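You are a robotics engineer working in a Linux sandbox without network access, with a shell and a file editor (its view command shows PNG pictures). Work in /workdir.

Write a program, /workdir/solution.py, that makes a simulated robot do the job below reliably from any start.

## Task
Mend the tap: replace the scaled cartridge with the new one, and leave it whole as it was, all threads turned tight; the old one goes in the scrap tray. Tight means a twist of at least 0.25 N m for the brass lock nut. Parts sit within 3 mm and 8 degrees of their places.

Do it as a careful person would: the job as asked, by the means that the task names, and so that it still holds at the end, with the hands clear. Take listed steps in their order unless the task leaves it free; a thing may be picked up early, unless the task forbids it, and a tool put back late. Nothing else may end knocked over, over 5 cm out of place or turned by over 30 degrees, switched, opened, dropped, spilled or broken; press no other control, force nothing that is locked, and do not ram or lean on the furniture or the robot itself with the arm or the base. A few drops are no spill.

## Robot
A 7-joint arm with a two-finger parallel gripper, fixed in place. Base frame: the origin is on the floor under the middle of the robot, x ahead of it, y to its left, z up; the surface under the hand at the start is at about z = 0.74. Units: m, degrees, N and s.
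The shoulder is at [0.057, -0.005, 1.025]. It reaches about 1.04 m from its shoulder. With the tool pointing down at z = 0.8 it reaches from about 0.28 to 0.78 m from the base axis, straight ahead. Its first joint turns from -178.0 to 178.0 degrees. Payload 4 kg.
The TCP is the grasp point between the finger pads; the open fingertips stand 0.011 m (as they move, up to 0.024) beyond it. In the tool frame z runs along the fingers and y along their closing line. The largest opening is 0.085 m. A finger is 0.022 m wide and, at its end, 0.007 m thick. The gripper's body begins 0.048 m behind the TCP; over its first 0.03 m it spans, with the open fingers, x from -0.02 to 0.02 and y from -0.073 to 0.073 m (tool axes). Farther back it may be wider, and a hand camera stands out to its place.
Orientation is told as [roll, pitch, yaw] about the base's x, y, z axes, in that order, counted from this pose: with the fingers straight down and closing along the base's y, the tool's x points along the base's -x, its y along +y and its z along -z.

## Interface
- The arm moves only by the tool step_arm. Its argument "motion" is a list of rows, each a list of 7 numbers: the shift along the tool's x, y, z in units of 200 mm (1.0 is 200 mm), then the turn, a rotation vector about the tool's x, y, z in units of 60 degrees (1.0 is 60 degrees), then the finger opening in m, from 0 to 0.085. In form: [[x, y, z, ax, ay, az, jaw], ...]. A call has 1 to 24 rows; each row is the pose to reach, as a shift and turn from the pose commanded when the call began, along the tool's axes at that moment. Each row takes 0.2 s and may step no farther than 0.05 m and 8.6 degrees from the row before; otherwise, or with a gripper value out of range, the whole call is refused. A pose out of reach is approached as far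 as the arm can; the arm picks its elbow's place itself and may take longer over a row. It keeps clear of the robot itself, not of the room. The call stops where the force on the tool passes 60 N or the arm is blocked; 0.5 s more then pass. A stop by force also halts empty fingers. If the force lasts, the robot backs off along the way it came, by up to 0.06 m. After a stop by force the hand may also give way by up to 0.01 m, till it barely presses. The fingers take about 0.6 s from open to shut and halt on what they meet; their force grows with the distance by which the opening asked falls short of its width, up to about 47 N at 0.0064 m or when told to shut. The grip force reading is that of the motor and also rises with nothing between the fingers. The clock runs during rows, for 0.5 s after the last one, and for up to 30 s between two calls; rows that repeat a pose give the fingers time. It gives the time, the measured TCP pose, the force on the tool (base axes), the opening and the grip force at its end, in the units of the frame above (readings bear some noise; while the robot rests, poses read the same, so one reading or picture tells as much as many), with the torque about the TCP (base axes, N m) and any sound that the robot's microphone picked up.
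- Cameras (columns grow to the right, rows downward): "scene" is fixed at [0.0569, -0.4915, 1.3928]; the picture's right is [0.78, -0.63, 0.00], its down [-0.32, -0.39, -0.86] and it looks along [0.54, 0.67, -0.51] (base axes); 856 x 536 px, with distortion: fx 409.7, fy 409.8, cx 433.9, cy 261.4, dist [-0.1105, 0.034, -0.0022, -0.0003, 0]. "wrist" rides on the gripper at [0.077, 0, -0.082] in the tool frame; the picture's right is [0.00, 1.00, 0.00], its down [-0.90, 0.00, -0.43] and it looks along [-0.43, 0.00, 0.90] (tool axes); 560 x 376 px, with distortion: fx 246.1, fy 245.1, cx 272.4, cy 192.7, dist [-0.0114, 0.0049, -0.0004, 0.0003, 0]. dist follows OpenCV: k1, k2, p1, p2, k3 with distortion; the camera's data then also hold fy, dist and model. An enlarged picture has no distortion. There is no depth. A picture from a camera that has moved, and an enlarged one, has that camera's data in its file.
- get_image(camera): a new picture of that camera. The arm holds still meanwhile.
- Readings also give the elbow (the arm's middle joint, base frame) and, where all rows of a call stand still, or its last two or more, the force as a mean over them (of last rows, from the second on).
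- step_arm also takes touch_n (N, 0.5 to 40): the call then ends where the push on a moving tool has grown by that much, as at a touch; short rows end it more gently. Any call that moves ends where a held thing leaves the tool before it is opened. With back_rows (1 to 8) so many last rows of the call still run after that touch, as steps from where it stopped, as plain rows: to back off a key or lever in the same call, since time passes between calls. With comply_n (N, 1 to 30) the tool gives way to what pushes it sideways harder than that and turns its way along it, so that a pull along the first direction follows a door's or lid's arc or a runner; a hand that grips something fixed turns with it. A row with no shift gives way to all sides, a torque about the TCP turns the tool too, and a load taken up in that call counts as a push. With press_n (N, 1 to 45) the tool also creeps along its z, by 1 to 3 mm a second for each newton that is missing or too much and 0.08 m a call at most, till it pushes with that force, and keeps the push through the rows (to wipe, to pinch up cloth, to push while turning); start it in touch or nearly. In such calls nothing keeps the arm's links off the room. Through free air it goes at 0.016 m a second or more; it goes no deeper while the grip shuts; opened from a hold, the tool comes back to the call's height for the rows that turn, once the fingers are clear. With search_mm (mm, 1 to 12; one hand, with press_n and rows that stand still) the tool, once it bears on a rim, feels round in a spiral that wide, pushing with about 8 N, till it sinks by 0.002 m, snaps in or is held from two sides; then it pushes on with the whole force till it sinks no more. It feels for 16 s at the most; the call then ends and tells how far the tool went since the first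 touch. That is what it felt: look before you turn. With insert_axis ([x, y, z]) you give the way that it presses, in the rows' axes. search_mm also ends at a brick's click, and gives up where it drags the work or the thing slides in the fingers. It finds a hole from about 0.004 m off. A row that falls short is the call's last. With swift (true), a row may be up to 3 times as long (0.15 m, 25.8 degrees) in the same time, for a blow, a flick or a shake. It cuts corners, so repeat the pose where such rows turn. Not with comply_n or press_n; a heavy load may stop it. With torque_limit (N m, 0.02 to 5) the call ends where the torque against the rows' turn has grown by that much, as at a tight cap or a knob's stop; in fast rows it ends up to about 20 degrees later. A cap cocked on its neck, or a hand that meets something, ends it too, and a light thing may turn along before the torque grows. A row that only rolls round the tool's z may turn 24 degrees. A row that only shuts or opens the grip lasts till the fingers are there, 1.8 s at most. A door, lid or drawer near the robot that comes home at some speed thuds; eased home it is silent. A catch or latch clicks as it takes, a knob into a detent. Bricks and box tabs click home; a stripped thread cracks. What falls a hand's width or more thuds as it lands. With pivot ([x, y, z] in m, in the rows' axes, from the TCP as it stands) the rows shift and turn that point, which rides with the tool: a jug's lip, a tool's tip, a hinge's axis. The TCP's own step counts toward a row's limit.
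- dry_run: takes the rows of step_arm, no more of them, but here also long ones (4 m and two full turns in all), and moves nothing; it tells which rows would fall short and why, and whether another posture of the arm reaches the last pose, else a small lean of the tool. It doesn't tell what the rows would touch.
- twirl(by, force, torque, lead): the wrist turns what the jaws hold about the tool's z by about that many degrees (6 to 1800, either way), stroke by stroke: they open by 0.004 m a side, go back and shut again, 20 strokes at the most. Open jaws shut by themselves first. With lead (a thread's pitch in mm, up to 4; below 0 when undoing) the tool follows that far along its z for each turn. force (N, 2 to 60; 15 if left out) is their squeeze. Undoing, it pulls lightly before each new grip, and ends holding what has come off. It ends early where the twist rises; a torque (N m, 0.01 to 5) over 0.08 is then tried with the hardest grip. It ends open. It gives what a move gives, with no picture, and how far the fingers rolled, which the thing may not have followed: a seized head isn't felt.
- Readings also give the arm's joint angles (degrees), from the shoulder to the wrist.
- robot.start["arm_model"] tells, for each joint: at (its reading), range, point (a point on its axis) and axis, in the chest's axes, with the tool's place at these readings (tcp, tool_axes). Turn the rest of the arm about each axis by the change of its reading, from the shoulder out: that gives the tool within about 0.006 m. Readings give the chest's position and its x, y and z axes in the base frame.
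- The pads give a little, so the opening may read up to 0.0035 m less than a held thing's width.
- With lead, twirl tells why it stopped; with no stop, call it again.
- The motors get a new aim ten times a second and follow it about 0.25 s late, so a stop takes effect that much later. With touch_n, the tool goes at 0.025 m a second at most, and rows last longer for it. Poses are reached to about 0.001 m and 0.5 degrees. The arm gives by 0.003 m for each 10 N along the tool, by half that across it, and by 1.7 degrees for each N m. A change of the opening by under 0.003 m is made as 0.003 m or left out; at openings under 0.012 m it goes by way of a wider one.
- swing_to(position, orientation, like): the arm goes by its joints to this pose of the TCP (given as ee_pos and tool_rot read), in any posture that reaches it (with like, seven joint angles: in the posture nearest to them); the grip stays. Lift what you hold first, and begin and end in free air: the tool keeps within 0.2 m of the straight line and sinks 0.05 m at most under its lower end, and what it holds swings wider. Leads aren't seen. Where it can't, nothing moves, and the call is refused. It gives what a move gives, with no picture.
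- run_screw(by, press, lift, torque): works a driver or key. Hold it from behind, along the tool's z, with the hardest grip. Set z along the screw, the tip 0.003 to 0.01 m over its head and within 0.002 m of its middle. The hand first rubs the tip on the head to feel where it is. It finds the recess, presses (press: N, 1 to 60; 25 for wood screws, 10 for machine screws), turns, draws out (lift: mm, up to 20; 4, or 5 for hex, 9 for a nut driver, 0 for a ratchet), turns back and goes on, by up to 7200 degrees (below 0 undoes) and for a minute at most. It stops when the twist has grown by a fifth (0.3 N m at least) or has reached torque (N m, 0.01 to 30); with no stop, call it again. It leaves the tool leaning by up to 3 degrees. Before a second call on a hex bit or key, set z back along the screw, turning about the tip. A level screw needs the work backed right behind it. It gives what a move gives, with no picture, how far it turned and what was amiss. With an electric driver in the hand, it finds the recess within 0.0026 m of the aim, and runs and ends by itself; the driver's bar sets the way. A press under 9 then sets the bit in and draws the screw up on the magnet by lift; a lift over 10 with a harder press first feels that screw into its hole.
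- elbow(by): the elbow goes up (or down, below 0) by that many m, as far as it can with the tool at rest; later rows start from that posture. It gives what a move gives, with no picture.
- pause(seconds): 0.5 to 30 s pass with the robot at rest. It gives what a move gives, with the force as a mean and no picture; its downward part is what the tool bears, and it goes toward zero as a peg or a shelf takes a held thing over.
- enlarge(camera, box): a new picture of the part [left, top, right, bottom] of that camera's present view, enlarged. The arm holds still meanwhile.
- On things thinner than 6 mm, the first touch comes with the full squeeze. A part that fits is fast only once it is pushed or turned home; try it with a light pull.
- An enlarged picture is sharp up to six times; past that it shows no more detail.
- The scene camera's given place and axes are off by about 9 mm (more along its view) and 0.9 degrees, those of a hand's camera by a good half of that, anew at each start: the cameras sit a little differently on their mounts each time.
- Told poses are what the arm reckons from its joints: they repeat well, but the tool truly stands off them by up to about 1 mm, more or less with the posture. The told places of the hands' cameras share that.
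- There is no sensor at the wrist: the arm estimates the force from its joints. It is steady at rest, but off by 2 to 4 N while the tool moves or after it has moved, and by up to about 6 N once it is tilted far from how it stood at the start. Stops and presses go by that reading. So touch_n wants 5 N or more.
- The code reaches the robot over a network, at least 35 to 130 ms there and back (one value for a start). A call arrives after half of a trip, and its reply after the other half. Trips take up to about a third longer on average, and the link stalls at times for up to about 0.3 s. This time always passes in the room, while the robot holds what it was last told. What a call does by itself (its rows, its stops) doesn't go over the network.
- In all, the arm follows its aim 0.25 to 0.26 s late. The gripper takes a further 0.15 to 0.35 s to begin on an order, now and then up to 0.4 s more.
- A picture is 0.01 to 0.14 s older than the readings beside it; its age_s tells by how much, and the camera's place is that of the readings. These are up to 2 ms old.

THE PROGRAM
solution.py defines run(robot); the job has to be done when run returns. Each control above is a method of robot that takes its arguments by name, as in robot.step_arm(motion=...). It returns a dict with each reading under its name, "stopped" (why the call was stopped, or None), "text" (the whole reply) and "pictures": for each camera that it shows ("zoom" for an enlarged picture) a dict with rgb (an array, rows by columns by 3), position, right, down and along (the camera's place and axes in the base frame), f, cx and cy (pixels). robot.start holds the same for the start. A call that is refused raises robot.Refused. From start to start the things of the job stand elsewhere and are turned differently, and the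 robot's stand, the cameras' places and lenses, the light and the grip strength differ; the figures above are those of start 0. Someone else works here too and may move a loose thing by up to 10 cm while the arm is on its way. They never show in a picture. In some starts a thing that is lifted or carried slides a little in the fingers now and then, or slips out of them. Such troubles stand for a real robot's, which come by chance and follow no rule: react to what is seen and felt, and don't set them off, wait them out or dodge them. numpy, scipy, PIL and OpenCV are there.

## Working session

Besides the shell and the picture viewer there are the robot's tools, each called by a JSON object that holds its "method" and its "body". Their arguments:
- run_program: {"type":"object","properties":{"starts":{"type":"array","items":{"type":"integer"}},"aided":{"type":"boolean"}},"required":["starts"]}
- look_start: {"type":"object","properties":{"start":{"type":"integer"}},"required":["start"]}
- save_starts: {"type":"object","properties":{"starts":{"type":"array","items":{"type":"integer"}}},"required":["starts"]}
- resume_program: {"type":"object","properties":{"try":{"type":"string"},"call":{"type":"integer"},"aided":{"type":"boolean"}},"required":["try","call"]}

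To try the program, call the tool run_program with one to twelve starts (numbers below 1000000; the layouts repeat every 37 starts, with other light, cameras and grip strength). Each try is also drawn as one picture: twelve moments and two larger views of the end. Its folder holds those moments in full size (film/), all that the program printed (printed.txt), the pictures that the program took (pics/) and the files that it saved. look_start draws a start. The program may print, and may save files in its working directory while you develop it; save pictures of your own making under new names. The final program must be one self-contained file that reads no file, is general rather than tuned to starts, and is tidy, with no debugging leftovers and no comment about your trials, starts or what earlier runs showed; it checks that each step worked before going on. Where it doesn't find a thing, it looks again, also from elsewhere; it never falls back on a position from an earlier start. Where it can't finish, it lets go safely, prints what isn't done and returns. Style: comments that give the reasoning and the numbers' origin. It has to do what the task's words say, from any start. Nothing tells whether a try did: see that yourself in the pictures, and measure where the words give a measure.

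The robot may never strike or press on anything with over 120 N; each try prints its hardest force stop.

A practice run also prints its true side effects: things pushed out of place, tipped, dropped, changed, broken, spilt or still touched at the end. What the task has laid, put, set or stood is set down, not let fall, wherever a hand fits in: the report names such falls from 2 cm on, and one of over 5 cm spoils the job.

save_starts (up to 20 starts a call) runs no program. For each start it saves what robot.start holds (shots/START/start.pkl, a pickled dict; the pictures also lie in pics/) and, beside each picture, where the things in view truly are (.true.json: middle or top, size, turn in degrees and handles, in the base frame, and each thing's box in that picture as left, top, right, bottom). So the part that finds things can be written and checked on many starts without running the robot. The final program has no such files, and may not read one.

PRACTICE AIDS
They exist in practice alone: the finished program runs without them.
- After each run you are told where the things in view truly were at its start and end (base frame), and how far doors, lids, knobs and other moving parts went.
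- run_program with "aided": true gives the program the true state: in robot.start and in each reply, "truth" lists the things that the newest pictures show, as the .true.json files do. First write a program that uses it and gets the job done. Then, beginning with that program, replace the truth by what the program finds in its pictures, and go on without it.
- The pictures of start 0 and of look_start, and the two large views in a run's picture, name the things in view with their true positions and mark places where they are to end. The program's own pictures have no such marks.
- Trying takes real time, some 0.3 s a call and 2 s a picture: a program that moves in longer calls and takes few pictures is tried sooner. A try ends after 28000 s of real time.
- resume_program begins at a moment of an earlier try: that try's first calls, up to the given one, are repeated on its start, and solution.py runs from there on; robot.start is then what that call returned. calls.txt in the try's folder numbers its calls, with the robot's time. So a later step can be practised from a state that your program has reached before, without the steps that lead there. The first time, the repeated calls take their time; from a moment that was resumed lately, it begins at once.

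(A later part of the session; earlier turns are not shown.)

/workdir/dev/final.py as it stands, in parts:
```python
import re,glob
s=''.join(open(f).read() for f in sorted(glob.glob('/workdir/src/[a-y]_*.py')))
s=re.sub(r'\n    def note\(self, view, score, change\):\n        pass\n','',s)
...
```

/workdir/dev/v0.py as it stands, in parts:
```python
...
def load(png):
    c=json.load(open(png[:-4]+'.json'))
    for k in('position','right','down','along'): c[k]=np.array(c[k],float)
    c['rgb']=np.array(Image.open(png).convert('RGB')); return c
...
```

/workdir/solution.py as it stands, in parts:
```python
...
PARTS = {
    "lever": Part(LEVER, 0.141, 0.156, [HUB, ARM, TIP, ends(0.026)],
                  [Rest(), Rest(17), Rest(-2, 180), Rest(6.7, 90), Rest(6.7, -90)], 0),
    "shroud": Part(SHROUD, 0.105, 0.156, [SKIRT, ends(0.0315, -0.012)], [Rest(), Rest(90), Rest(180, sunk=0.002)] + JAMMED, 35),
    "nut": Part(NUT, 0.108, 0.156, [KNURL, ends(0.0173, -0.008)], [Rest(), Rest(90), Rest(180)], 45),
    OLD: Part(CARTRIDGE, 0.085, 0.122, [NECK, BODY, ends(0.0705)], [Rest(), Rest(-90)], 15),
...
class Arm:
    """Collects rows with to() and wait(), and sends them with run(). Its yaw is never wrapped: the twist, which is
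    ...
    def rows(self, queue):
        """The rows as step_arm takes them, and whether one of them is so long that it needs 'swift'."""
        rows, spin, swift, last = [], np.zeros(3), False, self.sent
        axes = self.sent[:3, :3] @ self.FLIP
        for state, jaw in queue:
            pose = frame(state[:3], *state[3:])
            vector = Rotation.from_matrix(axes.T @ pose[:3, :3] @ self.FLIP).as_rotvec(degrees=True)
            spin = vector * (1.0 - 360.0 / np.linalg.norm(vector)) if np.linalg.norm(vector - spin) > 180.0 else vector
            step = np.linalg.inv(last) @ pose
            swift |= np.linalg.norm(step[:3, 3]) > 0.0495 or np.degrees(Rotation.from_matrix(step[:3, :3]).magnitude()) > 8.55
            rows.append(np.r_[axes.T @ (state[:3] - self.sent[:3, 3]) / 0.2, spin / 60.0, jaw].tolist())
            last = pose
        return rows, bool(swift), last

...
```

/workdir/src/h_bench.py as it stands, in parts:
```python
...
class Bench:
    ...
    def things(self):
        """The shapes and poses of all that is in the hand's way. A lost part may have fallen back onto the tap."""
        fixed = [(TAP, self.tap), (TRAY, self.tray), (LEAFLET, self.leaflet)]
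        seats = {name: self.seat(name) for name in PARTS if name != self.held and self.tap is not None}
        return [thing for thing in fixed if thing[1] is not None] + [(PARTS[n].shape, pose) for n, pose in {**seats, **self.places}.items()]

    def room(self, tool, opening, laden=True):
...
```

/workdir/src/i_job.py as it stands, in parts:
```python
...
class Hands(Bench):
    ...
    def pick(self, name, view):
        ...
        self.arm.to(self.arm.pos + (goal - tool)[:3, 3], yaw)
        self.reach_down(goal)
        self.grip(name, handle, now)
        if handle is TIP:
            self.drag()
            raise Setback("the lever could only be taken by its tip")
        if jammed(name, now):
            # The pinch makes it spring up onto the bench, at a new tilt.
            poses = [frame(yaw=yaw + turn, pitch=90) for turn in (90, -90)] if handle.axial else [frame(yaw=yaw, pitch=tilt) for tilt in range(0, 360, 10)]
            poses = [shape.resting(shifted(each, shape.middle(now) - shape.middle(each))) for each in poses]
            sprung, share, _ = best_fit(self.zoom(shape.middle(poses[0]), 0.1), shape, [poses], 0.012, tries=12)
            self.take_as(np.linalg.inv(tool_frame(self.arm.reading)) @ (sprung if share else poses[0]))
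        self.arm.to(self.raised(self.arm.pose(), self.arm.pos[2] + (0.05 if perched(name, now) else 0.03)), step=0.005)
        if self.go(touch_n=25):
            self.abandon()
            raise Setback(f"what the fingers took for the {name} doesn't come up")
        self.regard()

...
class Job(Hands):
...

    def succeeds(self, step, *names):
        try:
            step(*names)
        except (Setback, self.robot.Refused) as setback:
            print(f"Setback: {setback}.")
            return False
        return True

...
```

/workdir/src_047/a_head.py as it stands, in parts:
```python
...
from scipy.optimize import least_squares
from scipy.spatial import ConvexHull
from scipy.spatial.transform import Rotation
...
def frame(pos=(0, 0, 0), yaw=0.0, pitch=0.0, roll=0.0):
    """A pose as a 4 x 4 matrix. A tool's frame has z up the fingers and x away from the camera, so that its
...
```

View /workdir/runs/050_start223/film.png

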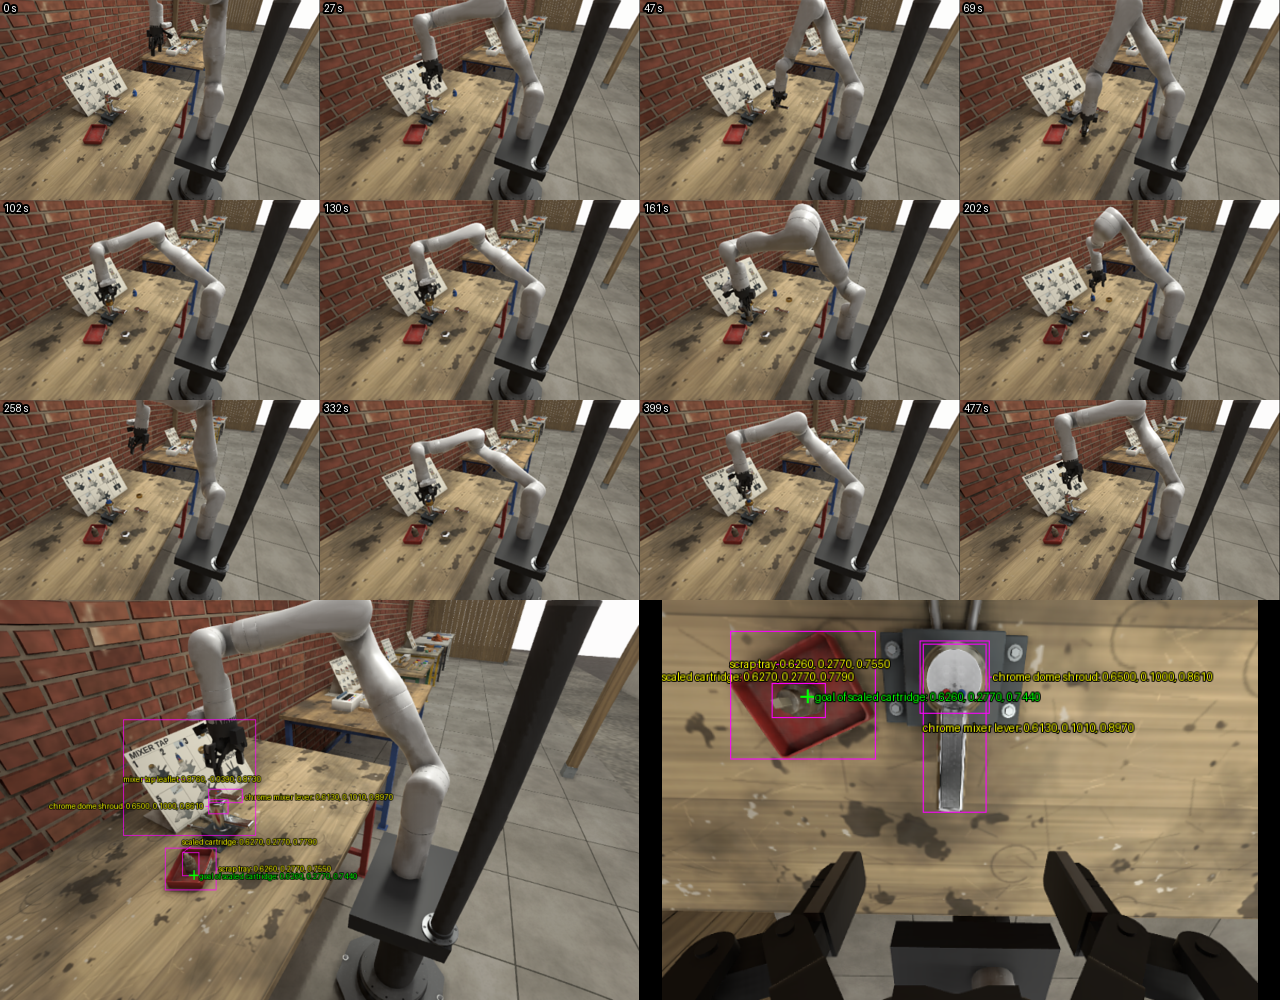

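```bash
cd /workdir; cat > dev/e_tight.py <<'E'
def run(robot):
    arm=Arm(robot) if 'arm_model' in robot.start else None
    def row(deg,jaw=0.0): return [0,0,0,0,0,deg/60,jaw]
    def show(tag,r): print(tag,'yaw',r['tool_rot'][2],'Tz',r['ft_torque'][2],'op',r['opening'],'grip',r['grip_force'],(r['stopped'] or '')[:40])
    show('held',robot.pause(seconds=1.0))
    for k in range(6):
        show(f'tighten +{0.5*(k+1)}',robot.step_arm(motion=[row(0.5)]*4))
    show('open',robot.step_arm(motion=[row(0,0.066)]*4))
    show('shut',robot.step_arm(motion=[row(0)]*5))
    for k in range(8):
        show(f'undo -{0.4*(k+1):.1f}',robot.step_arm(motion=[row(-0.4)]*4))
    show('undo 10',robot.step_arm(motion=[row(-d) for d in range(1,11)]+[row(-10)]*3))
    show('open',robot.step_arm(motion=[row(0,0.066)]*4))
E
sed -i '/arm=Arm/d' dev/e_tight.py; cp dev/e_tight.py solution.py; ls runs/050_start223/pics | grep png | tr '\n' ' ' | cut -c1-900; echo; awk '$2>195 && $2<275' runs/050_start223/calls.txt | tr '\n' ';' | sed 's/ s step_arm//g'
```

```text
000_scene.png 000_wrist.png 002_wrist.png 005_wrist.png 007_wrist.png 011_wrist.png 013_wrist.png 015_wrist.png 018_wrist.png 019_zoom.png 029_zoom.png 044_zoom.png 076_zoom.png 088_zoom.png 091_wrist.png 098_zoom.png 099_wrist.png 101_zoom.png 103_zoom.png 110_zoom.png 117_zoom.png 119_zoom.png 121_zoom.png 124_zoom.png 126_zoom.png 128_zoom.png 132_zoom.png 135_zoom.png 150_zoom.png 152_zoom.png 156_zoom.png 158_zoom.png 160_zoom.png 162_wrist.png 166_wrist.png 168_wrist.png 170_wrist.png 172_wrist.png 174_wrist.png 177_zoom.png 179_zoom.png 181_zoom.png 183_zoom.png 187_zoom.png 191_zoom.png 226_zoom.png 228_zoom.png 232_zoom.png 235_zoom.png 251_zoom.png 253_zoom.png 257_zoom.png 259_zoom.png 266_zoom.png 268_zoom.png 272_zoom.png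 274_zoom.png 288_zoom.png 

93 196.5;94 196.5 s enlarge;95 200.0;96 200.1 s enlarge;97 202.0;98 202.0 s enlarge;99 203.7;100 203.7 s enlarge;101 205.6;102 205.7 s enlarge;103 208.4;104 209.9;105 211.9;106 211.9 s enlarge;107 217.7;108 217.8 s enlarge;109 219.1;110 221.6;111 223.4;112 224.9;113 226.7;114 228.5;115 229.9;116 231.0;117 232.2;118 233.2;119 234.1;120 235.1;121 238.6;122 238.7 s enlarge;123 240.6;124 240.6 s enlarge;125 243.3;126 245.1;127 245.2 s enlarge;128 248.9;129 249.0 s enlarge;130 253.0;131 253.0 s enlarge;132 255.6;133 255.7 s get_image;134 257.7;135 262.4 s swing_to;136 262.5 s get_image;137 264.3;138 264.4 s get_image;139 266.2;140 266.3 s get_image;141 268.3;142 268.4 s get_image;143 271.1;144 271.1 s get_image;
```

{"method": "resume_program", "body": {"try": "049_start189", "call": 196, "aided": true}}

```text
start 189: the program ran to its end; ended at 429 s after 19 calls; force stops 0; side effects: none; picture: runs/051_start189/film.png
truly, at the start (base frame, m): new cartridge middle [0.045, -0.679, 0.775], turned -105.0 degrees; chrome dome shroud middle [0.15, -0.55, 0.861], turned 180.0 degrees; chrome mixer lever middle [0.15, -0.513, 0.897], turned 180.0 degrees; scrap tray top [0.36, -0.493, 0.744], turned 143.0 degrees
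truly, at the end (base frame, m): new cartridge middle [0.15, -0.549, 0.86], turned -179.0 degrees; brass lock nut middle [0.15, -0.55, 0.856], turned 16.0 degrees; chrome dome shroud middle [0.247, -0.361, 0.756], turned -162.0 degrees; chrome mixer lever middle [-0.044, -0.52, 0.756], turned 168.0 degrees; scaled cartridge middle [0.363, -0.495, 0.779], turned -69.0 degrees; scrap tray top [0.36, -0.493, 0.744], turned 143.0 degrees; scrap tray middle [0.36, -0.493, 0.755], turned 143.0 degrees; mixer tap leaflet middle [0.018, -0.841, 0.873], turned -179.0 degrees
held yaw -119.9 Tz 0.09 op 0.0489 grip 28.1 
tighten +0.5 yaw -120.0 Tz 0.5 op 0.0489 grip 29.1 
tighten +1.0 yaw -120.2 Tz 0.32 op 0.0489 grip 28.4 
tighten +1.5 yaw -120.7 Tz 0.72 op 0.0489 grip 28.2 
tighten +2.0 yaw -121.2 Tz 0.67 op 0.0489 grip 28.5 
tighten +2.5 yaw -121.7 Tz 0.77 op 0.0484 grip 28.8 
tighten +3.0 yaw -122.3 Tz 0.53 op 0.0484 grip 28.6 
open yaw -122.9 Tz 0.17 op 0.066 grip 0.1 
shut yaw -122.8 Tz 0.24 op 0.0484 grip 28.8 
undo -0.4 yaw -122.5 Tz -0.05 op 0.0484 grip 29.0 
undo -0.8 yaw -122.1 Tz 0.05 op 0.0484 grip 28.8 
undo -1.2 yaw -121.7 Tz 0.0 op 0.0484 grip 29.0 
undo -1.6 yaw -121.4 Tz 0.09 op 0.0489 grip 28.3 
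undo -2.0 yaw -121.1 Tz -0.04 op 0.0489 grip 28.9 
undo -2.4 yaw -120.7 Tz -0.08 op 0.0489 grip 28.6 
undo -2.8 yaw -120.4 Tz -0.11 op 0.0489 grip 28.5 
undo -3.2 yaw -120.0 Tz -0.03 op 0.0489 grip 28.6 
undo 10 yaw -110.1 Tz -0.45 op 0.0489 grip 28.8 
open yaw -109.6 Tz -0.06 op 0.066 grip 0.1
```

```bash
cd /workdir; cp dev/fallback_050.py solution.py; cmp solution.py runs/050_start223/solution.py && echo restored
```

```text
restored
```

```bash
cd /workdir; cat > dev/e_tight.py <<'E'
import numpy as np
def run(robot):
    def row(deg,jaw=0.0): return [0,0,0,0,0,deg/60,jaw]
    def nut():
        t=[t for t in robot.get_image(camera='wrist').get('truth',[]) if 'nut' in t['name']]
        return (t[0]['yaw'],t[0]['foot_top_z']) if t else None
    def mean(): return round(np.mean([robot.pause(seconds=0.5)['ft_torque'][2] for _ in range(4)]),2)
    def show(tag,r): print(tag,'hand',r['tool_rot'][2],'Tz',mean(),'nut',nut())
    show('held',robot.pause(seconds=0.5))
    for k in range(4):
        show(f'tighten +{5*(k+1)}',robot.step_arm(motion=[row(d) for d in range(1,6)]))
    show('open',robot.step_arm(motion=[row(0,0.066)]*4))
    show('shut',robot.step_arm(motion=[row(0)]*5))
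    for k in range(7):
        show(f'undo -{4*(k+1)}',robot.step_arm(motion=[row(-d) for d in range(1,5)]))
    show('open',robot.step_arm(motion=[row(0,0.066)]*4))
E
cp dev/e_tight.py solution.py; python3 - <<'E'
import pickle,glob
for d in ('049_start189','049_start196','049_start209'):
    out=[]
    for f in sorted(glob.glob(f'runs/{d}/p*.pkl')):
        for t in pickle.load(open(f,'rb'))['truth'] or []:
            if 'nut' in t['name'] and abs(t['foot_top_z'][0]-0.848)<0.004: out.append((f.split('/')[-1][1:4],t['yaw'],t['foot_top_z'][0]))
    print(d,out[:2],out[-2:])
E
```

```text
049_start189 [('022', -180.0, 0.848), ('032', -180.0, 0.848)] [('230', 16.0, 0.848), ('243', 16.0, 0.848)]
049_start196 [('030', -90.0, 0.848), ('037', -90.0, 0.848)] [('148', 118.0, 0.848), ('171', 118.0, 0.848)]
049_start209 [('043', -90.0, 0.848), ('051', -90.0, 0.848)] [('176', 109.0, 0.848), ('190', 109.0, 0.848)]
```

{"method": "resume_program", "body": {"try": "049_start189", "call": 196, "aided": true}}

```text
start 189: the program ran to its end; ended at 490 s after 90 calls; force stops 0; side effects: none; picture: runs/052_start189/film.png
truly, at the start (base frame, m): new cartridge middle [0.045, -0.679, 0.775], turned -105.0 degrees; chrome dome shroud middle [0.15, -0.55, 0.861], turned 180.0 degrees; chrome mixer lever middle [0.15, -0.513, 0.897], turned 180.0 degrees; scrap tray top [0.36, -0.493, 0.744], turned 143.0 degrees
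truly, at the end (base frame, m): new cartridge middle [0.15, -0.549, 0.86], turned -179.0 degrees; brass lock nut middle [0.15, -0.55, 0.857], turned 43.0 degrees; chrome dome shroud middle [0.247, -0.361, 0.756], turned -162.0 degrees; chrome mixer lever middle [-0.044, -0.52, 0.756], turned 168.0 degrees; scaled cartridge middle [0.363, -0.495, 0.779], turned -69.0 degrees; scrap tray top [0.36, -0.493, 0.744], turned 143.0 degrees; scrap tray middle [0.36, -0.493, 0.755], turned 143.0 degrees; mixer tap leaflet middle [0.018, -0.841, 0.873], turned -179.0 degrees
held hand -119.9 Tz 0.16 nut (16.0, [0.848, 0.865])
tighten +5 hand -123.5 Tz 0.51 nut (15.0, [0.848, 0.865])
tighten +10 hand -128.7 Tz 0.23 nut (15.0, [0.848, 0.865])
tighten +15 hand -133.9 Tz 0.2 nut (15.0, [0.848, 0.865])
tighten +20 hand -139.5 Tz 0.03 nut (15.0, [0.848, 0.865])
open hand -139.9 Tz 0.15 nut (15.0, [0.848, 0.865])
shut hand -140.0 Tz 0.11 nut (15.0, [0.848, 0.865])
undo -4 hand -137.0 Tz -0.15 nut (18.0, [0.848, 0.865])
undo -8 hand -132.4 Tz -0.11 nut (22.0, [0.848, 0.865])
undo -12 hand -128.0 Tz 0.06 nut (27.0, [0.848, 0.865])
undo -16 hand -123.6 Tz 0.02 nut (32.0, [0.848, 0.865])
undo -20 hand -119.8 Tz -0.02 nut (35.0, [0.848, 0.865])
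undo -24 hand -115.7 Tz 0.05 nut (40.0, [0.848, 0.865])
undo -28 hand -111.9 Tz -0.01 nut (43.0, [0.848, 0.865])
open hand -111.9 Tz -0.03 nut (43.0, [0.848, 0.865])
```

```bash
cd /workdir; cp dev/fallback_050.py solution.py; python3 - <<'E'
from PIL import Image, ImageDraw
ns=['101','103','110','117','119','121','124','126','128','132','135','150']
W=Image.new('RGB',(4*330,3*222))
for k,n in enumerate(ns):
    i=Image.open(f'runs/050_start223/pics/{n}_zoom.png').convert('RGB').resize((330,222)); ImageDraw.Draw(i).text((5,5),n,fill='yellow'); W.paste(i,(k%4*330,k//4*222))
W.save('pics/z223.png')
E
```

```text
(no output)
```

View /workdir/pics/z223.png

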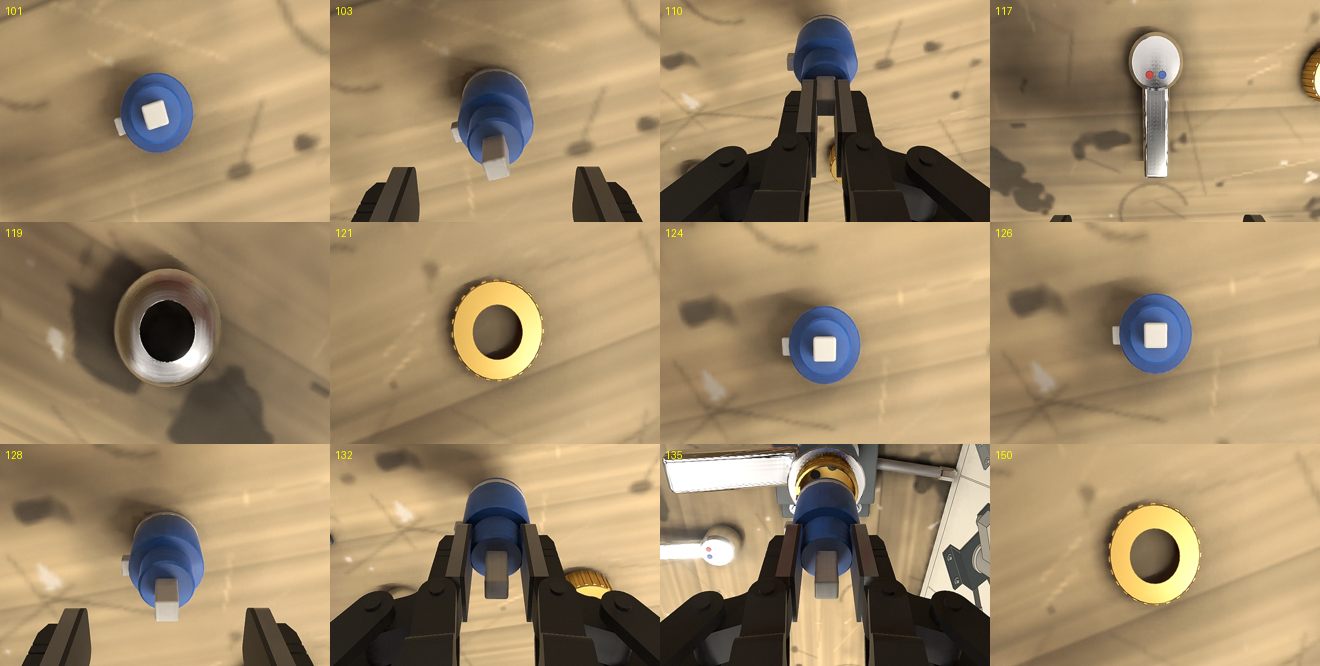

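```bash
cd /workdir; python3 - <<'E'
def sub(f,a,b):
    p='/workdir/src/'+f; s=open(p).read(); assert s.count(a)==1,(f,a,s.count(a)); open(p,'w').write(s.replace(a,b))
sub('i_job.py','''    def succeeds(self, step, *names):
        try:
            step(*names)
        except (Setback, self.robot.Refused) as setback:''','''    def succeeds(self, step, *names):
        """A picture with too little in it to compute on is a setback too, since the next one may be better."""
        try:
            step(*names)
        except (Setback, self.robot.Refused, IndexError, ValueError, cv2.error, QhullError) as setback:''')
sub('a_head.py','from scipy.spatial import ConvexHull','from scipy.spatial import ConvexHull, QhullError')
sub('i_job.py','''            poses = [frame(yaw=yaw + turn, pitch=90) for turn in (90, -90)] if handle.axial else [frame(yaw=yaw, pitch=tilt) for tilt in range(0, 360, 10)]
''','''            turns = [(yaw + 90, 90), (yaw - 90, 90)] if handle.axial else [(yaw, tilt) for tilt in range(0, 360, 10)]
            poses = [frame((0, 0, 0), *turn) for turn in turns]
''')
sub('h_bench.py','''        return [thing for thing in fixed if thing[1] is not None] + [(PARTS[n].shape, pose) for n, pose in {**seats, **self.places}.items()]
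''','''        parts = [(PARTS[name].shape, pose) for name, pose in {**seats, **self.places}.items()]
        return [thing for thing in fixed if thing[1] is not None] + parts
''') if len('        return [thing for thing in fixed if thing[1] is not None] + [(PARTS[n].shape, pose) for n, pose in {**seats, **self.places}.items()]')>138 else None
E
python3 dev/final.py; python3 -c "import solution" && diff dev/fallback_050.py solution.py; awk 'length>140{print FILENAME":"NR": "length}' solution.py
```

```text
19c19
< from scipy.spatial import ConvexHull
---
> from scipy.spatial import ConvexHull, QhullError
739c739,740
<         return [thing for thing in fixed if thing[1] is not None] + [(PARTS[n].shape, pose) for n, pose in {**seats, **self.places}.items()]
---
>         parts = [(PARTS[name].shape, pose) for name, pose in {**seats, **self.places}.items()]
>         return [thing for thing in fixed if thing[1] is not None] + parts
1450c1451,1452
<             poses = [frame(yaw=yaw + turn, pitch=90) for turn in (90, -90)] if handle.axial else [frame(yaw=yaw, pitch=tilt) for tilt in range(0, 360, 10)]
---
>             turns = [(yaw + 90, 90), (yaw - 90, 90)] if handle.axial else [(yaw, tilt) for tilt in range(0, 360, 10)]
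>             poses = [frame((0, 0, 0), *turn) for turn in turns]
1777a1780
>         """A picture with too little in it to compute on is a setback too, since the next one may be better."""
1780c1783
<         except (Setback, self.robot.Refused) as setback:
---
>         except (Setback, self.robot.Refused, IndexError, ValueError, cv2.error, QhullError) as setback:
solution.py:170: 141
```

{"method": "run_program", "body": {"starts": [224,225,227,228,229,230,231,232,233,234,235,236], "aided": false}}

```text
start 224: the program ran to its end; ended at 398 s after 202 calls; force stops 0; side effects: none; picture: runs/053_start224/film.png
truly, at the start (base frame, m): new cartridge middle [0.498, -0.056, 0.775], turned -70.0 degrees; chrome dome shroud middle [0.6, 0.05, 0.861], turned -90.0 degrees; chrome mixer lever middle [0.563, 0.05, 0.897], turned -90.0 degrees; scrap tray top [0.565, 0.27, 0.744], turned -89.0 degrees
truly, at the end (base frame, m): chrome dome shroud middle [0.6, 0.05, 0.861], turned -88.0 degrees; chrome mixer lever middle [0.563, 0.049, 0.897], turned -88.0 degrees; scaled cartridge middle [0.57, 0.273, 0.779], turned 25.0 degrees; scrap tray top [0.565, 0.27, 0.744], turned -89.0 degrees; scrap tray middle [0.565, 0.27, 0.755], turned -89.0 degrees; mixer tap leaflet middle [0.827, -0.226, 0.873], turned -104.0 degrees
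Setback: the nut is no longer where it was.
The tap is mended, and the old cartridge is in the tray.

start 225: the program ran to its end; ended at 514 s after 267 calls; force stops 0; side effects: none; picture: runs/053_start225/film.png
truly, at the start (base frame, m): new cartridge middle [0.681, -0.136, 0.775], turned -128.0 degrees; chrome dome shroud middle [0.65, 0.05, 0.861], turned -90.0 degrees; chrome mixer lever middle [0.613, 0.05, 0.897], turned -90.0 degrees; scrap tray top [0.531, 0.208, 0.744], turned -116.0 degrees
truly, at the end (base frame, m): chrome dome shroud middle [0.65, 0.05, 0.861], turned -93.0 degrees; chrome mixer lever middle [0.613, 0.049, 0.897], turned -89.0 degrees; scaled cartridge middle [0.531, 0.209, 0.779], turned 19.0 degrees; scrap tray top [0.531, 0.208, 0.744], turned -116.0 degrees; scrap tray middle [0.531, 0.208, 0.755], turned -116.0 degrees
Setback: the lever slipped out of the fingers.
Setback: the lever slipped out of the fingers.
The tap is mended, and the old cartridge is in the tray.

start 227: the program ran to its end; ended at 451 s after 239 calls; force stops 0; side effects: none; picture: runs/053_start227/film.png
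truly, at the start (base frame, m): new cartridge middle [0.542, 0.04, 0.775], turned 105.0 degrees; chrome dome shroud middle [0.65, 0.1, 0.861], turned -90.0 degrees; chrome mixer lever middle [0.613, 0.1, 0.897], turned -90.0 degrees; scrap tray top [0.68, 0.295, 0.744], turned -76.0 degrees
truly, at the end (base frame, m): chrome dome shroud middle [0.65, 0.1, 0.861], turned -90.0 degrees; chrome mixer lever middle [0.613, 0.102, 0.897], turned -92.0 degrees; scaled cartridge middle [0.681, 0.296, 0.779], turned 14.0 degrees; scrap tray top [0.68, 0.295, 0.744], turned -76.0 degrees; scrap tray middle [0.68, 0.295, 0.755], turned -76.0 degrees; mixer tap leaflet middle [0.861, -0.072, 0.873], turned -107.0 degrees
Setback: the nut slipped out of the fingers.
Setback: the lever slipped out of the fingers.
The tap is mended, and the old cartridge is in the tray.

start 228: the program ran to its end; ended at 352 s after 173 calls; force stops 0; side effects: none; picture: runs/053_start228/film.png
truly, at the start (base frame, m): new cartridge middle [0.7, -0.126, 0.775], turned 129.0 degrees; chrome dome shroud middle [0.6, 0.0, 0.861], turned -90.0 degrees; chrome mixer lever middle [0.563, 0.0, 0.897], turned -90.0 degrees; scrap tray top [0.609, 0.197, 0.744], turned -53.0 degrees
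truly, at the end (base frame, m): chrome dome shroud middle [0.6, 0.0, 0.861], turned -89.0 degrees; chrome mixer lever middle [0.563, -0.001, 0.897], turned -89.0 degrees; scaled cartridge middle [0.61, 0.196, 0.779], turned 20.0 degrees; scrap tray top [0.609, 0.197, 0.744], turned -53.0 degrees; scrap tray middle [0.609, 0.197, 0.755], turned -53.0 degrees
The tap is mended, and the old cartridge is in the tray.

start 229: the program ran to its end; ended at 618 s after 345 calls; force stops 0; side effects: none; picture: runs/053_start229/film.png
truly, at the start (base frame, m): new cartridge middle [0.582, -0.186, 0.775], turned 113.0 degrees; chrome dome shroud middle [0.6, -0.05, 0.861], turned -90.0 degrees; chrome mixer lever middle [0.563, -0.05, 0.897], turned -90.0 degrees; scrap tray top [0.59, 0.132, 0.744], turned -60.0 degrees; scrap tray middle [0.59, 0.132, 0.755], turned -60.0 degrees
truly, at the end (base frame, m): chrome dome shroud middle [0.6, -0.05, 0.861], turned -89.0 degrees; chrome mixer lever middle [0.563, -0.051, 0.897], turned -89.0 degrees; scaled cartridge middle [0.592, 0.131, 0.779], turned 23.0 degrees; scrap tray top [0.59, 0.132, 0.744], turned -60.0 degrees; scrap tray middle [0.59, 0.132, 0.755], turned -60.0 degrees
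Setback: the new cartridge slipped out of the fingers.
Setback: the new cartridge slipped out of the fingers.
Setback: the new cartridge slipped out of the fingers.
Setback: the lever is no longer where it was.
The tap is mended, and the old cartridge is in the tray.

start 230: the program ran to its end; ended at 430 s after 215 calls; force stops 0; side effects: none; picture: runs/053_start230/film.png
truly, at the start (base frame, m): new cartridge middle [0.452, 0.114, 0.775], turned 162.0 degrees; chrome dome shroud middle [0.65, 0.05, 0.861], turned -90.0 degrees; chrome mixer lever middle [0.613, 0.05, 0.897], turned -90.0 degrees; scrap tray top [0.691, 0.265, 0.744], turned -98.0 degrees
truly, at the end (base frame, m): chrome dome shroud middle [0.65, 0.05, 0.861], turned -85.0 degrees; chrome mixer lever middle [0.613, 0.051, 0.897], turned -91.0 degrees; scaled cartridge middle [0.691, 0.267, 0.779], turned 21.0 degrees; scrap tray top [0.691, 0.265, 0.744], turned -98.0 degrees; scrap tray middle [0.691, 0.265, 0.755], turned -98.0 degrees; mixer tap leaflet middle [0.869, -0.231, 0.873], turned -73.0 degrees
Setback: the nut is no longer where it was.
The tap is mended, and the old cartridge is in the tray.

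start 231: the program ran to its end; ended at 730 s after 377 calls; force stops 0; side effects: none; picture: runs/053_start231/film.png
truly, at the start (base frame, m): new cartridge middle [0.638, -0.134, 0.775], turned 171.0 degrees; chrome dome shroud middle [0.65, 0.0, 0.861], turned -90.0 degrees; chrome mixer lever middle [0.613, 0.0, 0.897], turned -90.0 degrees; scrap tray top [0.521, 0.186, 0.744], turned -117.0 degrees; scrap tray middle [0.521, 0.186, 0.755], turned -117.0 degrees
truly, at the end (base frame, m): chrome dome shroud middle [0.65, 0.0, 0.861], turned -90.0 degrees; chrome mixer lever middle [0.613, 0.001, 0.897], turned -91.0 degrees; scaled cartridge middle [0.52, 0.202, 0.761], turned 113.0 degrees; scrap tray top [0.515, 0.195, 0.744], turned -122.0 degrees; scrap tray middle [0.515, 0.195, 0.755], turned -122.0 degrees
Setback: the lever slipped out of the fingers.
Setback: the old cartridge slipped out of the fingers.
Setback: the nut slipped out of the fingers.
Setback: the nut slipped out of the fingers.
Setback: the nut slipped out of the fingers.
The tap is mended, and the old cartridge is in the tray.

start 232: the program ran to its end; ended at 460 s after 234 calls; force stops 0; side effects: none; picture: runs/053_start232/film.png
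truly, at the start (base frame, m): new cartridge middle [0.568, -0.184, 0.775], turned -17.0 degrees; chrome dome shroud middle [0.6, 0.0, 0.861], turned -90.0 degrees; chrome mixer lever middle [0.563, 0.0, 0.897], turned -90.0 degrees
truly, at the end (base frame, m): chrome dome shroud middle [0.6, 0.0, 0.861], turned -90.0 degrees; chrome mixer lever middle [0.563, 0.001, 0.897], turned -91.0 degrees; scaled cartridge middle [0.67, 0.209, 0.779], turned 26.0 degrees; scrap tray top [0.668, 0.208, 0.744], turned -123.0 degrees; scrap tray middle [0.668, 0.208, 0.755], turned -123.0 degrees; mixer tap leaflet middle [0.88, -0.137, 0.873], turned -78.0 degrees
Setback: the new cartridge slipped out of the fingers.
Setback: the new cartridge didn't come to rest where it should.
Setback: the new cartridge didn't come to rest where it should.
The tap is mended, and the old cartridge is in the tray.

start 233: the program ran to its end; ended at 371 s after 183 calls; force stops 0; side effects: none; picture: runs/053_start233/film.png
truly, at the start (base frame, m): new cartridge middle [0.761, 0.027, 0.775], turned 131.0 degrees; chrome dome shroud middle [0.7, 0.15, 0.861], turned -90.0 degrees; chrome mixer lever middle [0.663, 0.15, 0.897], turned -90.0 degrees; scrap tray top [0.623, 0.39, 0.744], turned -121.0 degrees
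truly, at the end (base frame, m): chrome dome shroud middle [0.7, 0.15, 0.861], turned -88.0 degrees; chrome mixer lever middle [0.663, 0.15, 0.897], turned -90.0 degrees; scaled cartridge middle [0.624, 0.392, 0.779], turned 23.0 degrees; scrap tray top [0.623, 0.39, 0.744], turned -121.0 degrees; scrap tray middle [0.623, 0.39, 0.755], turned -121.0 degrees; mixer tap leaflet middle [0.978, -0.011, 0.873], turned -80.0 degrees
The tap is mended, and the old cartridge is in the tray.

start 234: the program ran to its end; ended at 340 s after 173 calls; force stops 0; side effects: none; picture: runs/053_start234/film.png
truly, at the start (base frame, m): new cartridge middle [0.484, 0.082, 0.775], turned -18.0 degrees; chrome dome shroud middle [0.6, 0.0, 0.861], turned -90.0 degrees; chrome mixer lever middle [0.563, 0.0, 0.897], turned -90.0 degrees; scrap tray top [0.478, 0.202, 0.744], turned -76.0 degrees
truly, at the end (base frame, m): chrome dome shroud middle [0.6, 0.0, 0.861], turned -91.0 degrees; chrome mixer lever middle [0.563, 0.0, 0.897], turned -90.0 degrees; scaled cartridge middle [0.481, 0.202, 0.779], turned 27.0 degrees; scrap tray top [0.478, 0.202, 0.744], turned -76.0 degrees; scrap tray middle [0.478, 0.202, 0.755], turned -76.0 degrees
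The tap is mended, and the old cartridge is in the tray.

start 235: the program ran to its end; ended at 359 s after 176 calls; force stops 0; side effects: none; picture: runs/053_start235/film.png
truly, at the start (base frame, m): new cartridge middle [0.486, -0.066, 0.775], turned 116.0 degrees; chrome dome shroud middle [0.6, 0.05, 0.861], turned -90.0 degrees; chrome mixer lever middle [0.563, 0.05, 0.897], turned -90.0 degrees; scrap tray top [0.623, 0.278, 0.744], turned -63.0 degrees
truly, at the end (base frame, m): chrome dome shroud middle [0.6, 0.05, 0.861], turned -90.0 degrees; chrome mixer lever middle [0.563, 0.05, 0.897], turned -90.0 degrees; scaled cartridge middle [0.627, 0.278, 0.779], turned 22.0 degrees; scrap tray top [0.623, 0.278, 0.744], turned -63.0 degrees; scrap tray middle [0.623, 0.278, 0.755], turned -63.0 degrees; mixer tap leaflet middle [0.882, -0.094, 0.873], turned -96.0 degrees
The tap is mended, and the old cartridge is in the tray.

start 236: the program ran to its end; ended at 420 s after 225 calls; force stops 0; side effects: none; picture: runs/053_start236/film.png
truly, at the start (base frame, m): new cartridge middle [0.402, -0.125, 0.775], turned -165.0 degrees; chrome dome shroud middle [0.6, 0.0, 0.861], turned -90.0 degrees; chrome mixer lever middle [0.563, 0.0, 0.897], turned -90.0 degrees; scrap tray top [0.49, 0.198, 0.744], turned -69.0 degrees; scrap tray middle [0.49, 0.198, 0.755], turned -69.0 degrees
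truly, at the end (base frame, m): chrome dome shroud middle [0.6, 0.0, 0.861], turned -90.0 degrees; chrome mixer lever middle [0.563, 0.0, 0.897], turned -90.0 degrees; scaled cartridge middle [0.492, 0.2, 0.779], turned 26.0 degrees; scrap tray top [0.49, 0.198, 0.744], turned -69.0 degrees; scrap tray middle [0.49, 0.198, 0.755], turned -69.0 degrees
Setback: the nut slipped out of the fingers.
Setback: the new cartridge slipped out of the fingers.
The tap is mended, and the old cartridge is in the tray.
```

```bash
cd /workdir; cp solution.py dev/fallback_053.py; cmp solution.py runs/053_start236/solution.py && echo same; python3 - <<'E'
from PIL import Image, ImageDraw
import glob
S=[224,225,227,228,229,230,231,232,233,234,235,236]
W=Image.new('RGB',(4*400,3*250))
for k,s in enumerate(S):
    b=Image.open(sorted(glob.glob(f'runs/053_start{s}/film/*'))[-1]).convert('RGB').resize((400,250)); ImageDraw.Draw(b).text((20,5),str(s),fill='white'); W.paste(b,(k%4*400,k//4*250))
W.save('pics/end053_s.png')
E
```

```text
same
```

View /workdir/pics/end053_s.png

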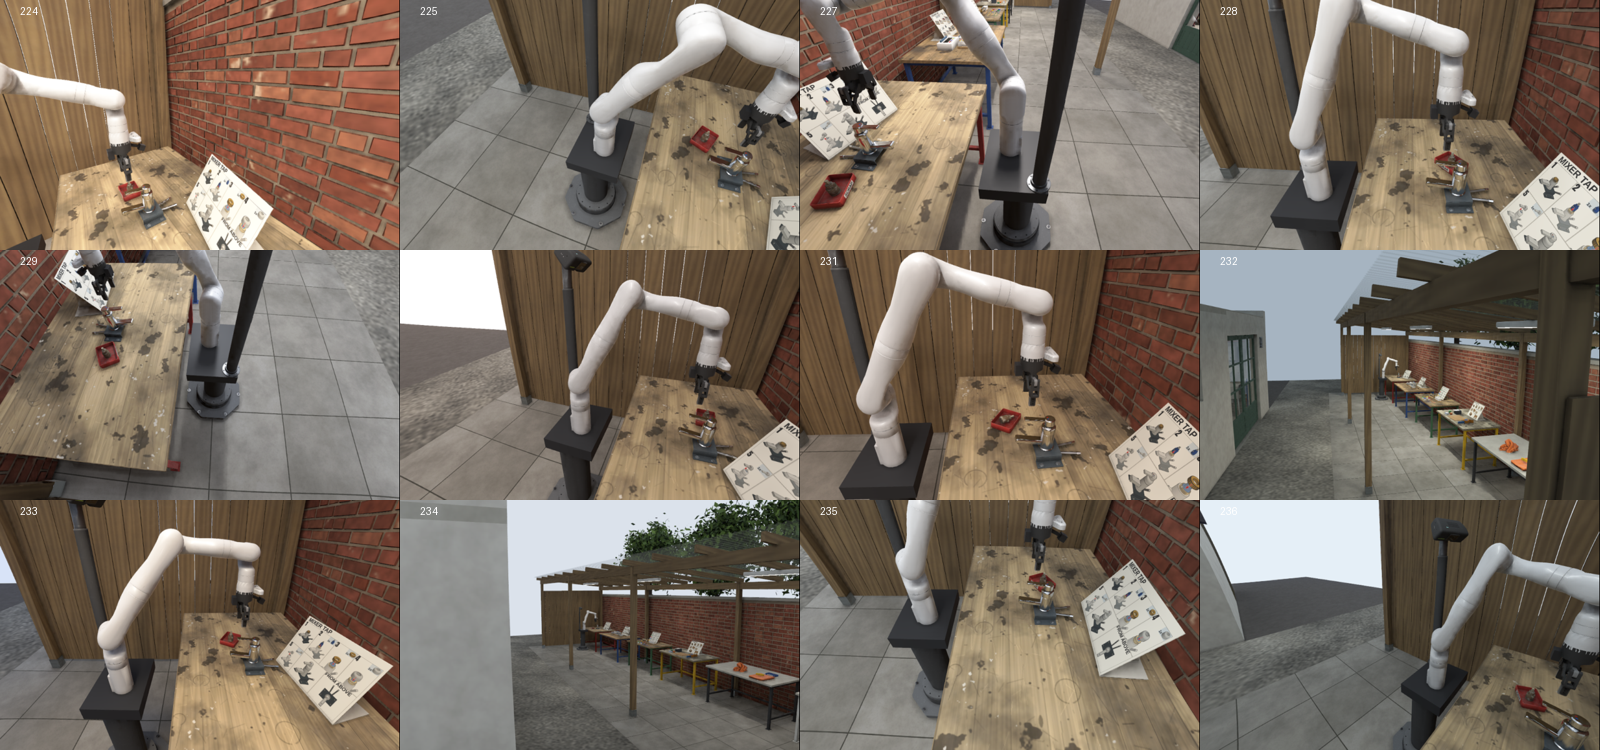

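View /workdir/runs/053_start231/film.png

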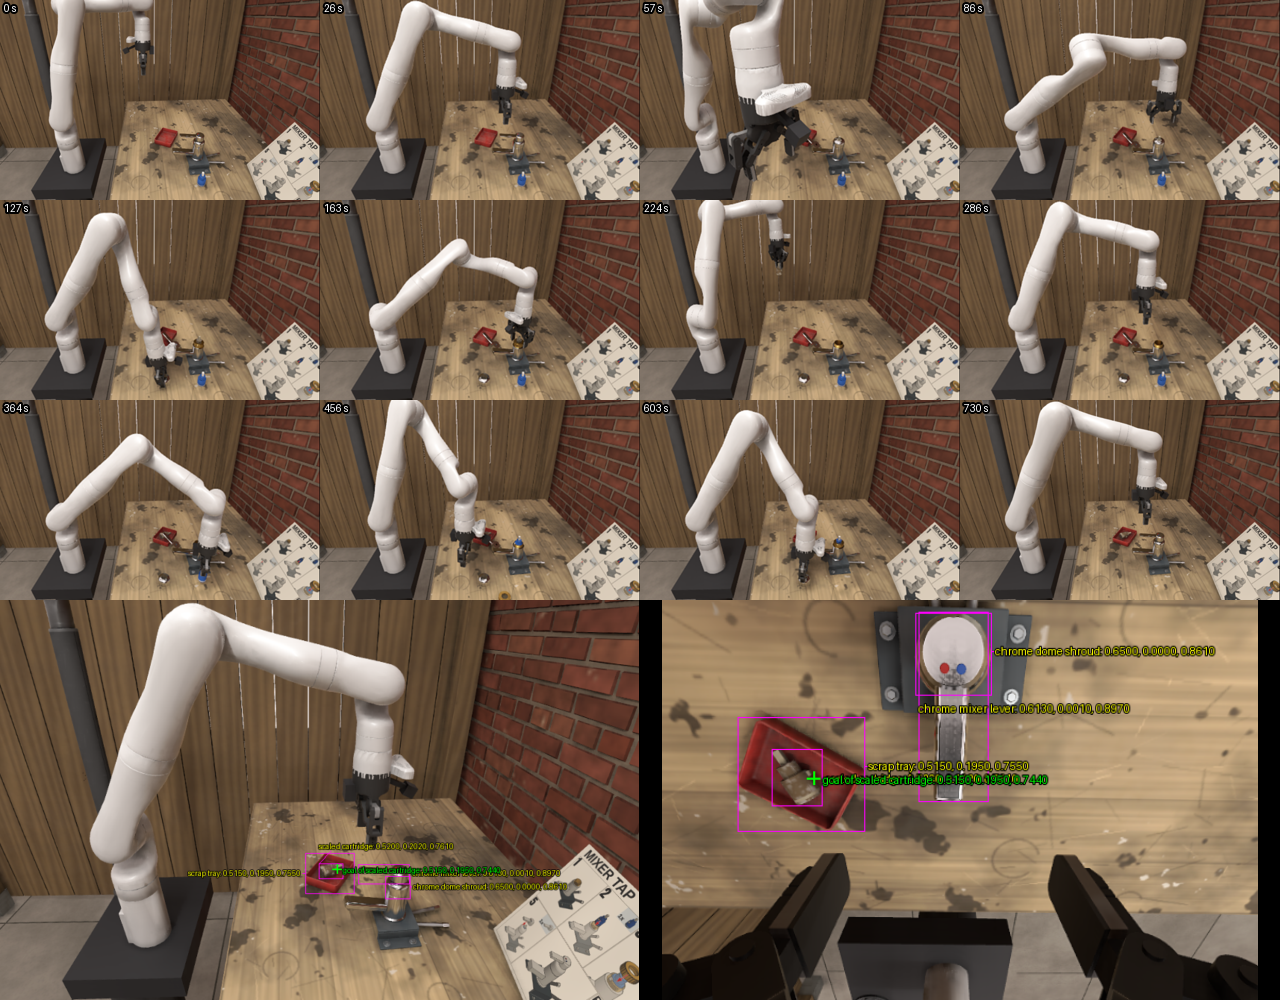

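```bash
cd /workdir; python3 - <<'E'
from PIL import Image
W=Image.new('RGB',(1000,312))
for k,s in enumerate((232,234)): W.paste(Image.open(f'runs/053_start{s}/film.png').convert('RGB').crop((640,600,1280,1000)).resize((500,312)),(500*k,0))
W.save('pics/end053_w.png')
E
cmp solution.py runs/053_start236/solution.py && echo final; cat runs/053_start*/printed.txt | sort | uniq -c
```

```text
final
      1 Setback: the lever is no longer where it was.
      4 Setback: the lever slipped out of the fingers.
      2 Setback: the new cartridge didn't come to rest where it should.
      5 Setback: the new cartridge slipped out of the fingers.
      2 Setback: the nut is no longer where it was.
      5 Setback: the nut slipped out of the fingers.
      1 Setback: the old cartridge slipped out of the fingers.
     12 The tap is mended, and the old cartridge is in the tray.
```

View /workdir/pics/end053_w.png

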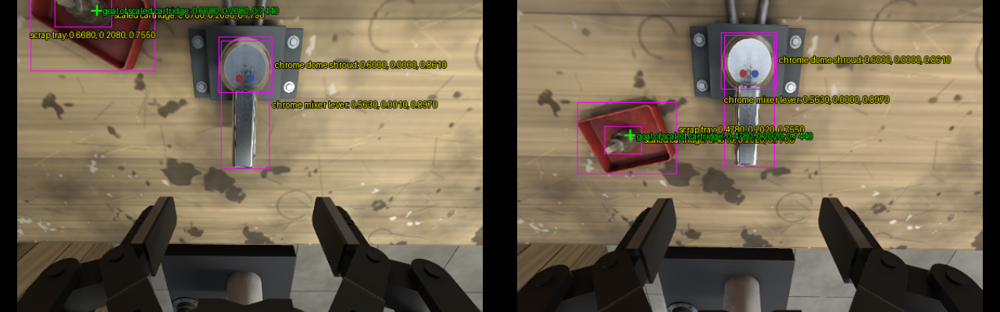

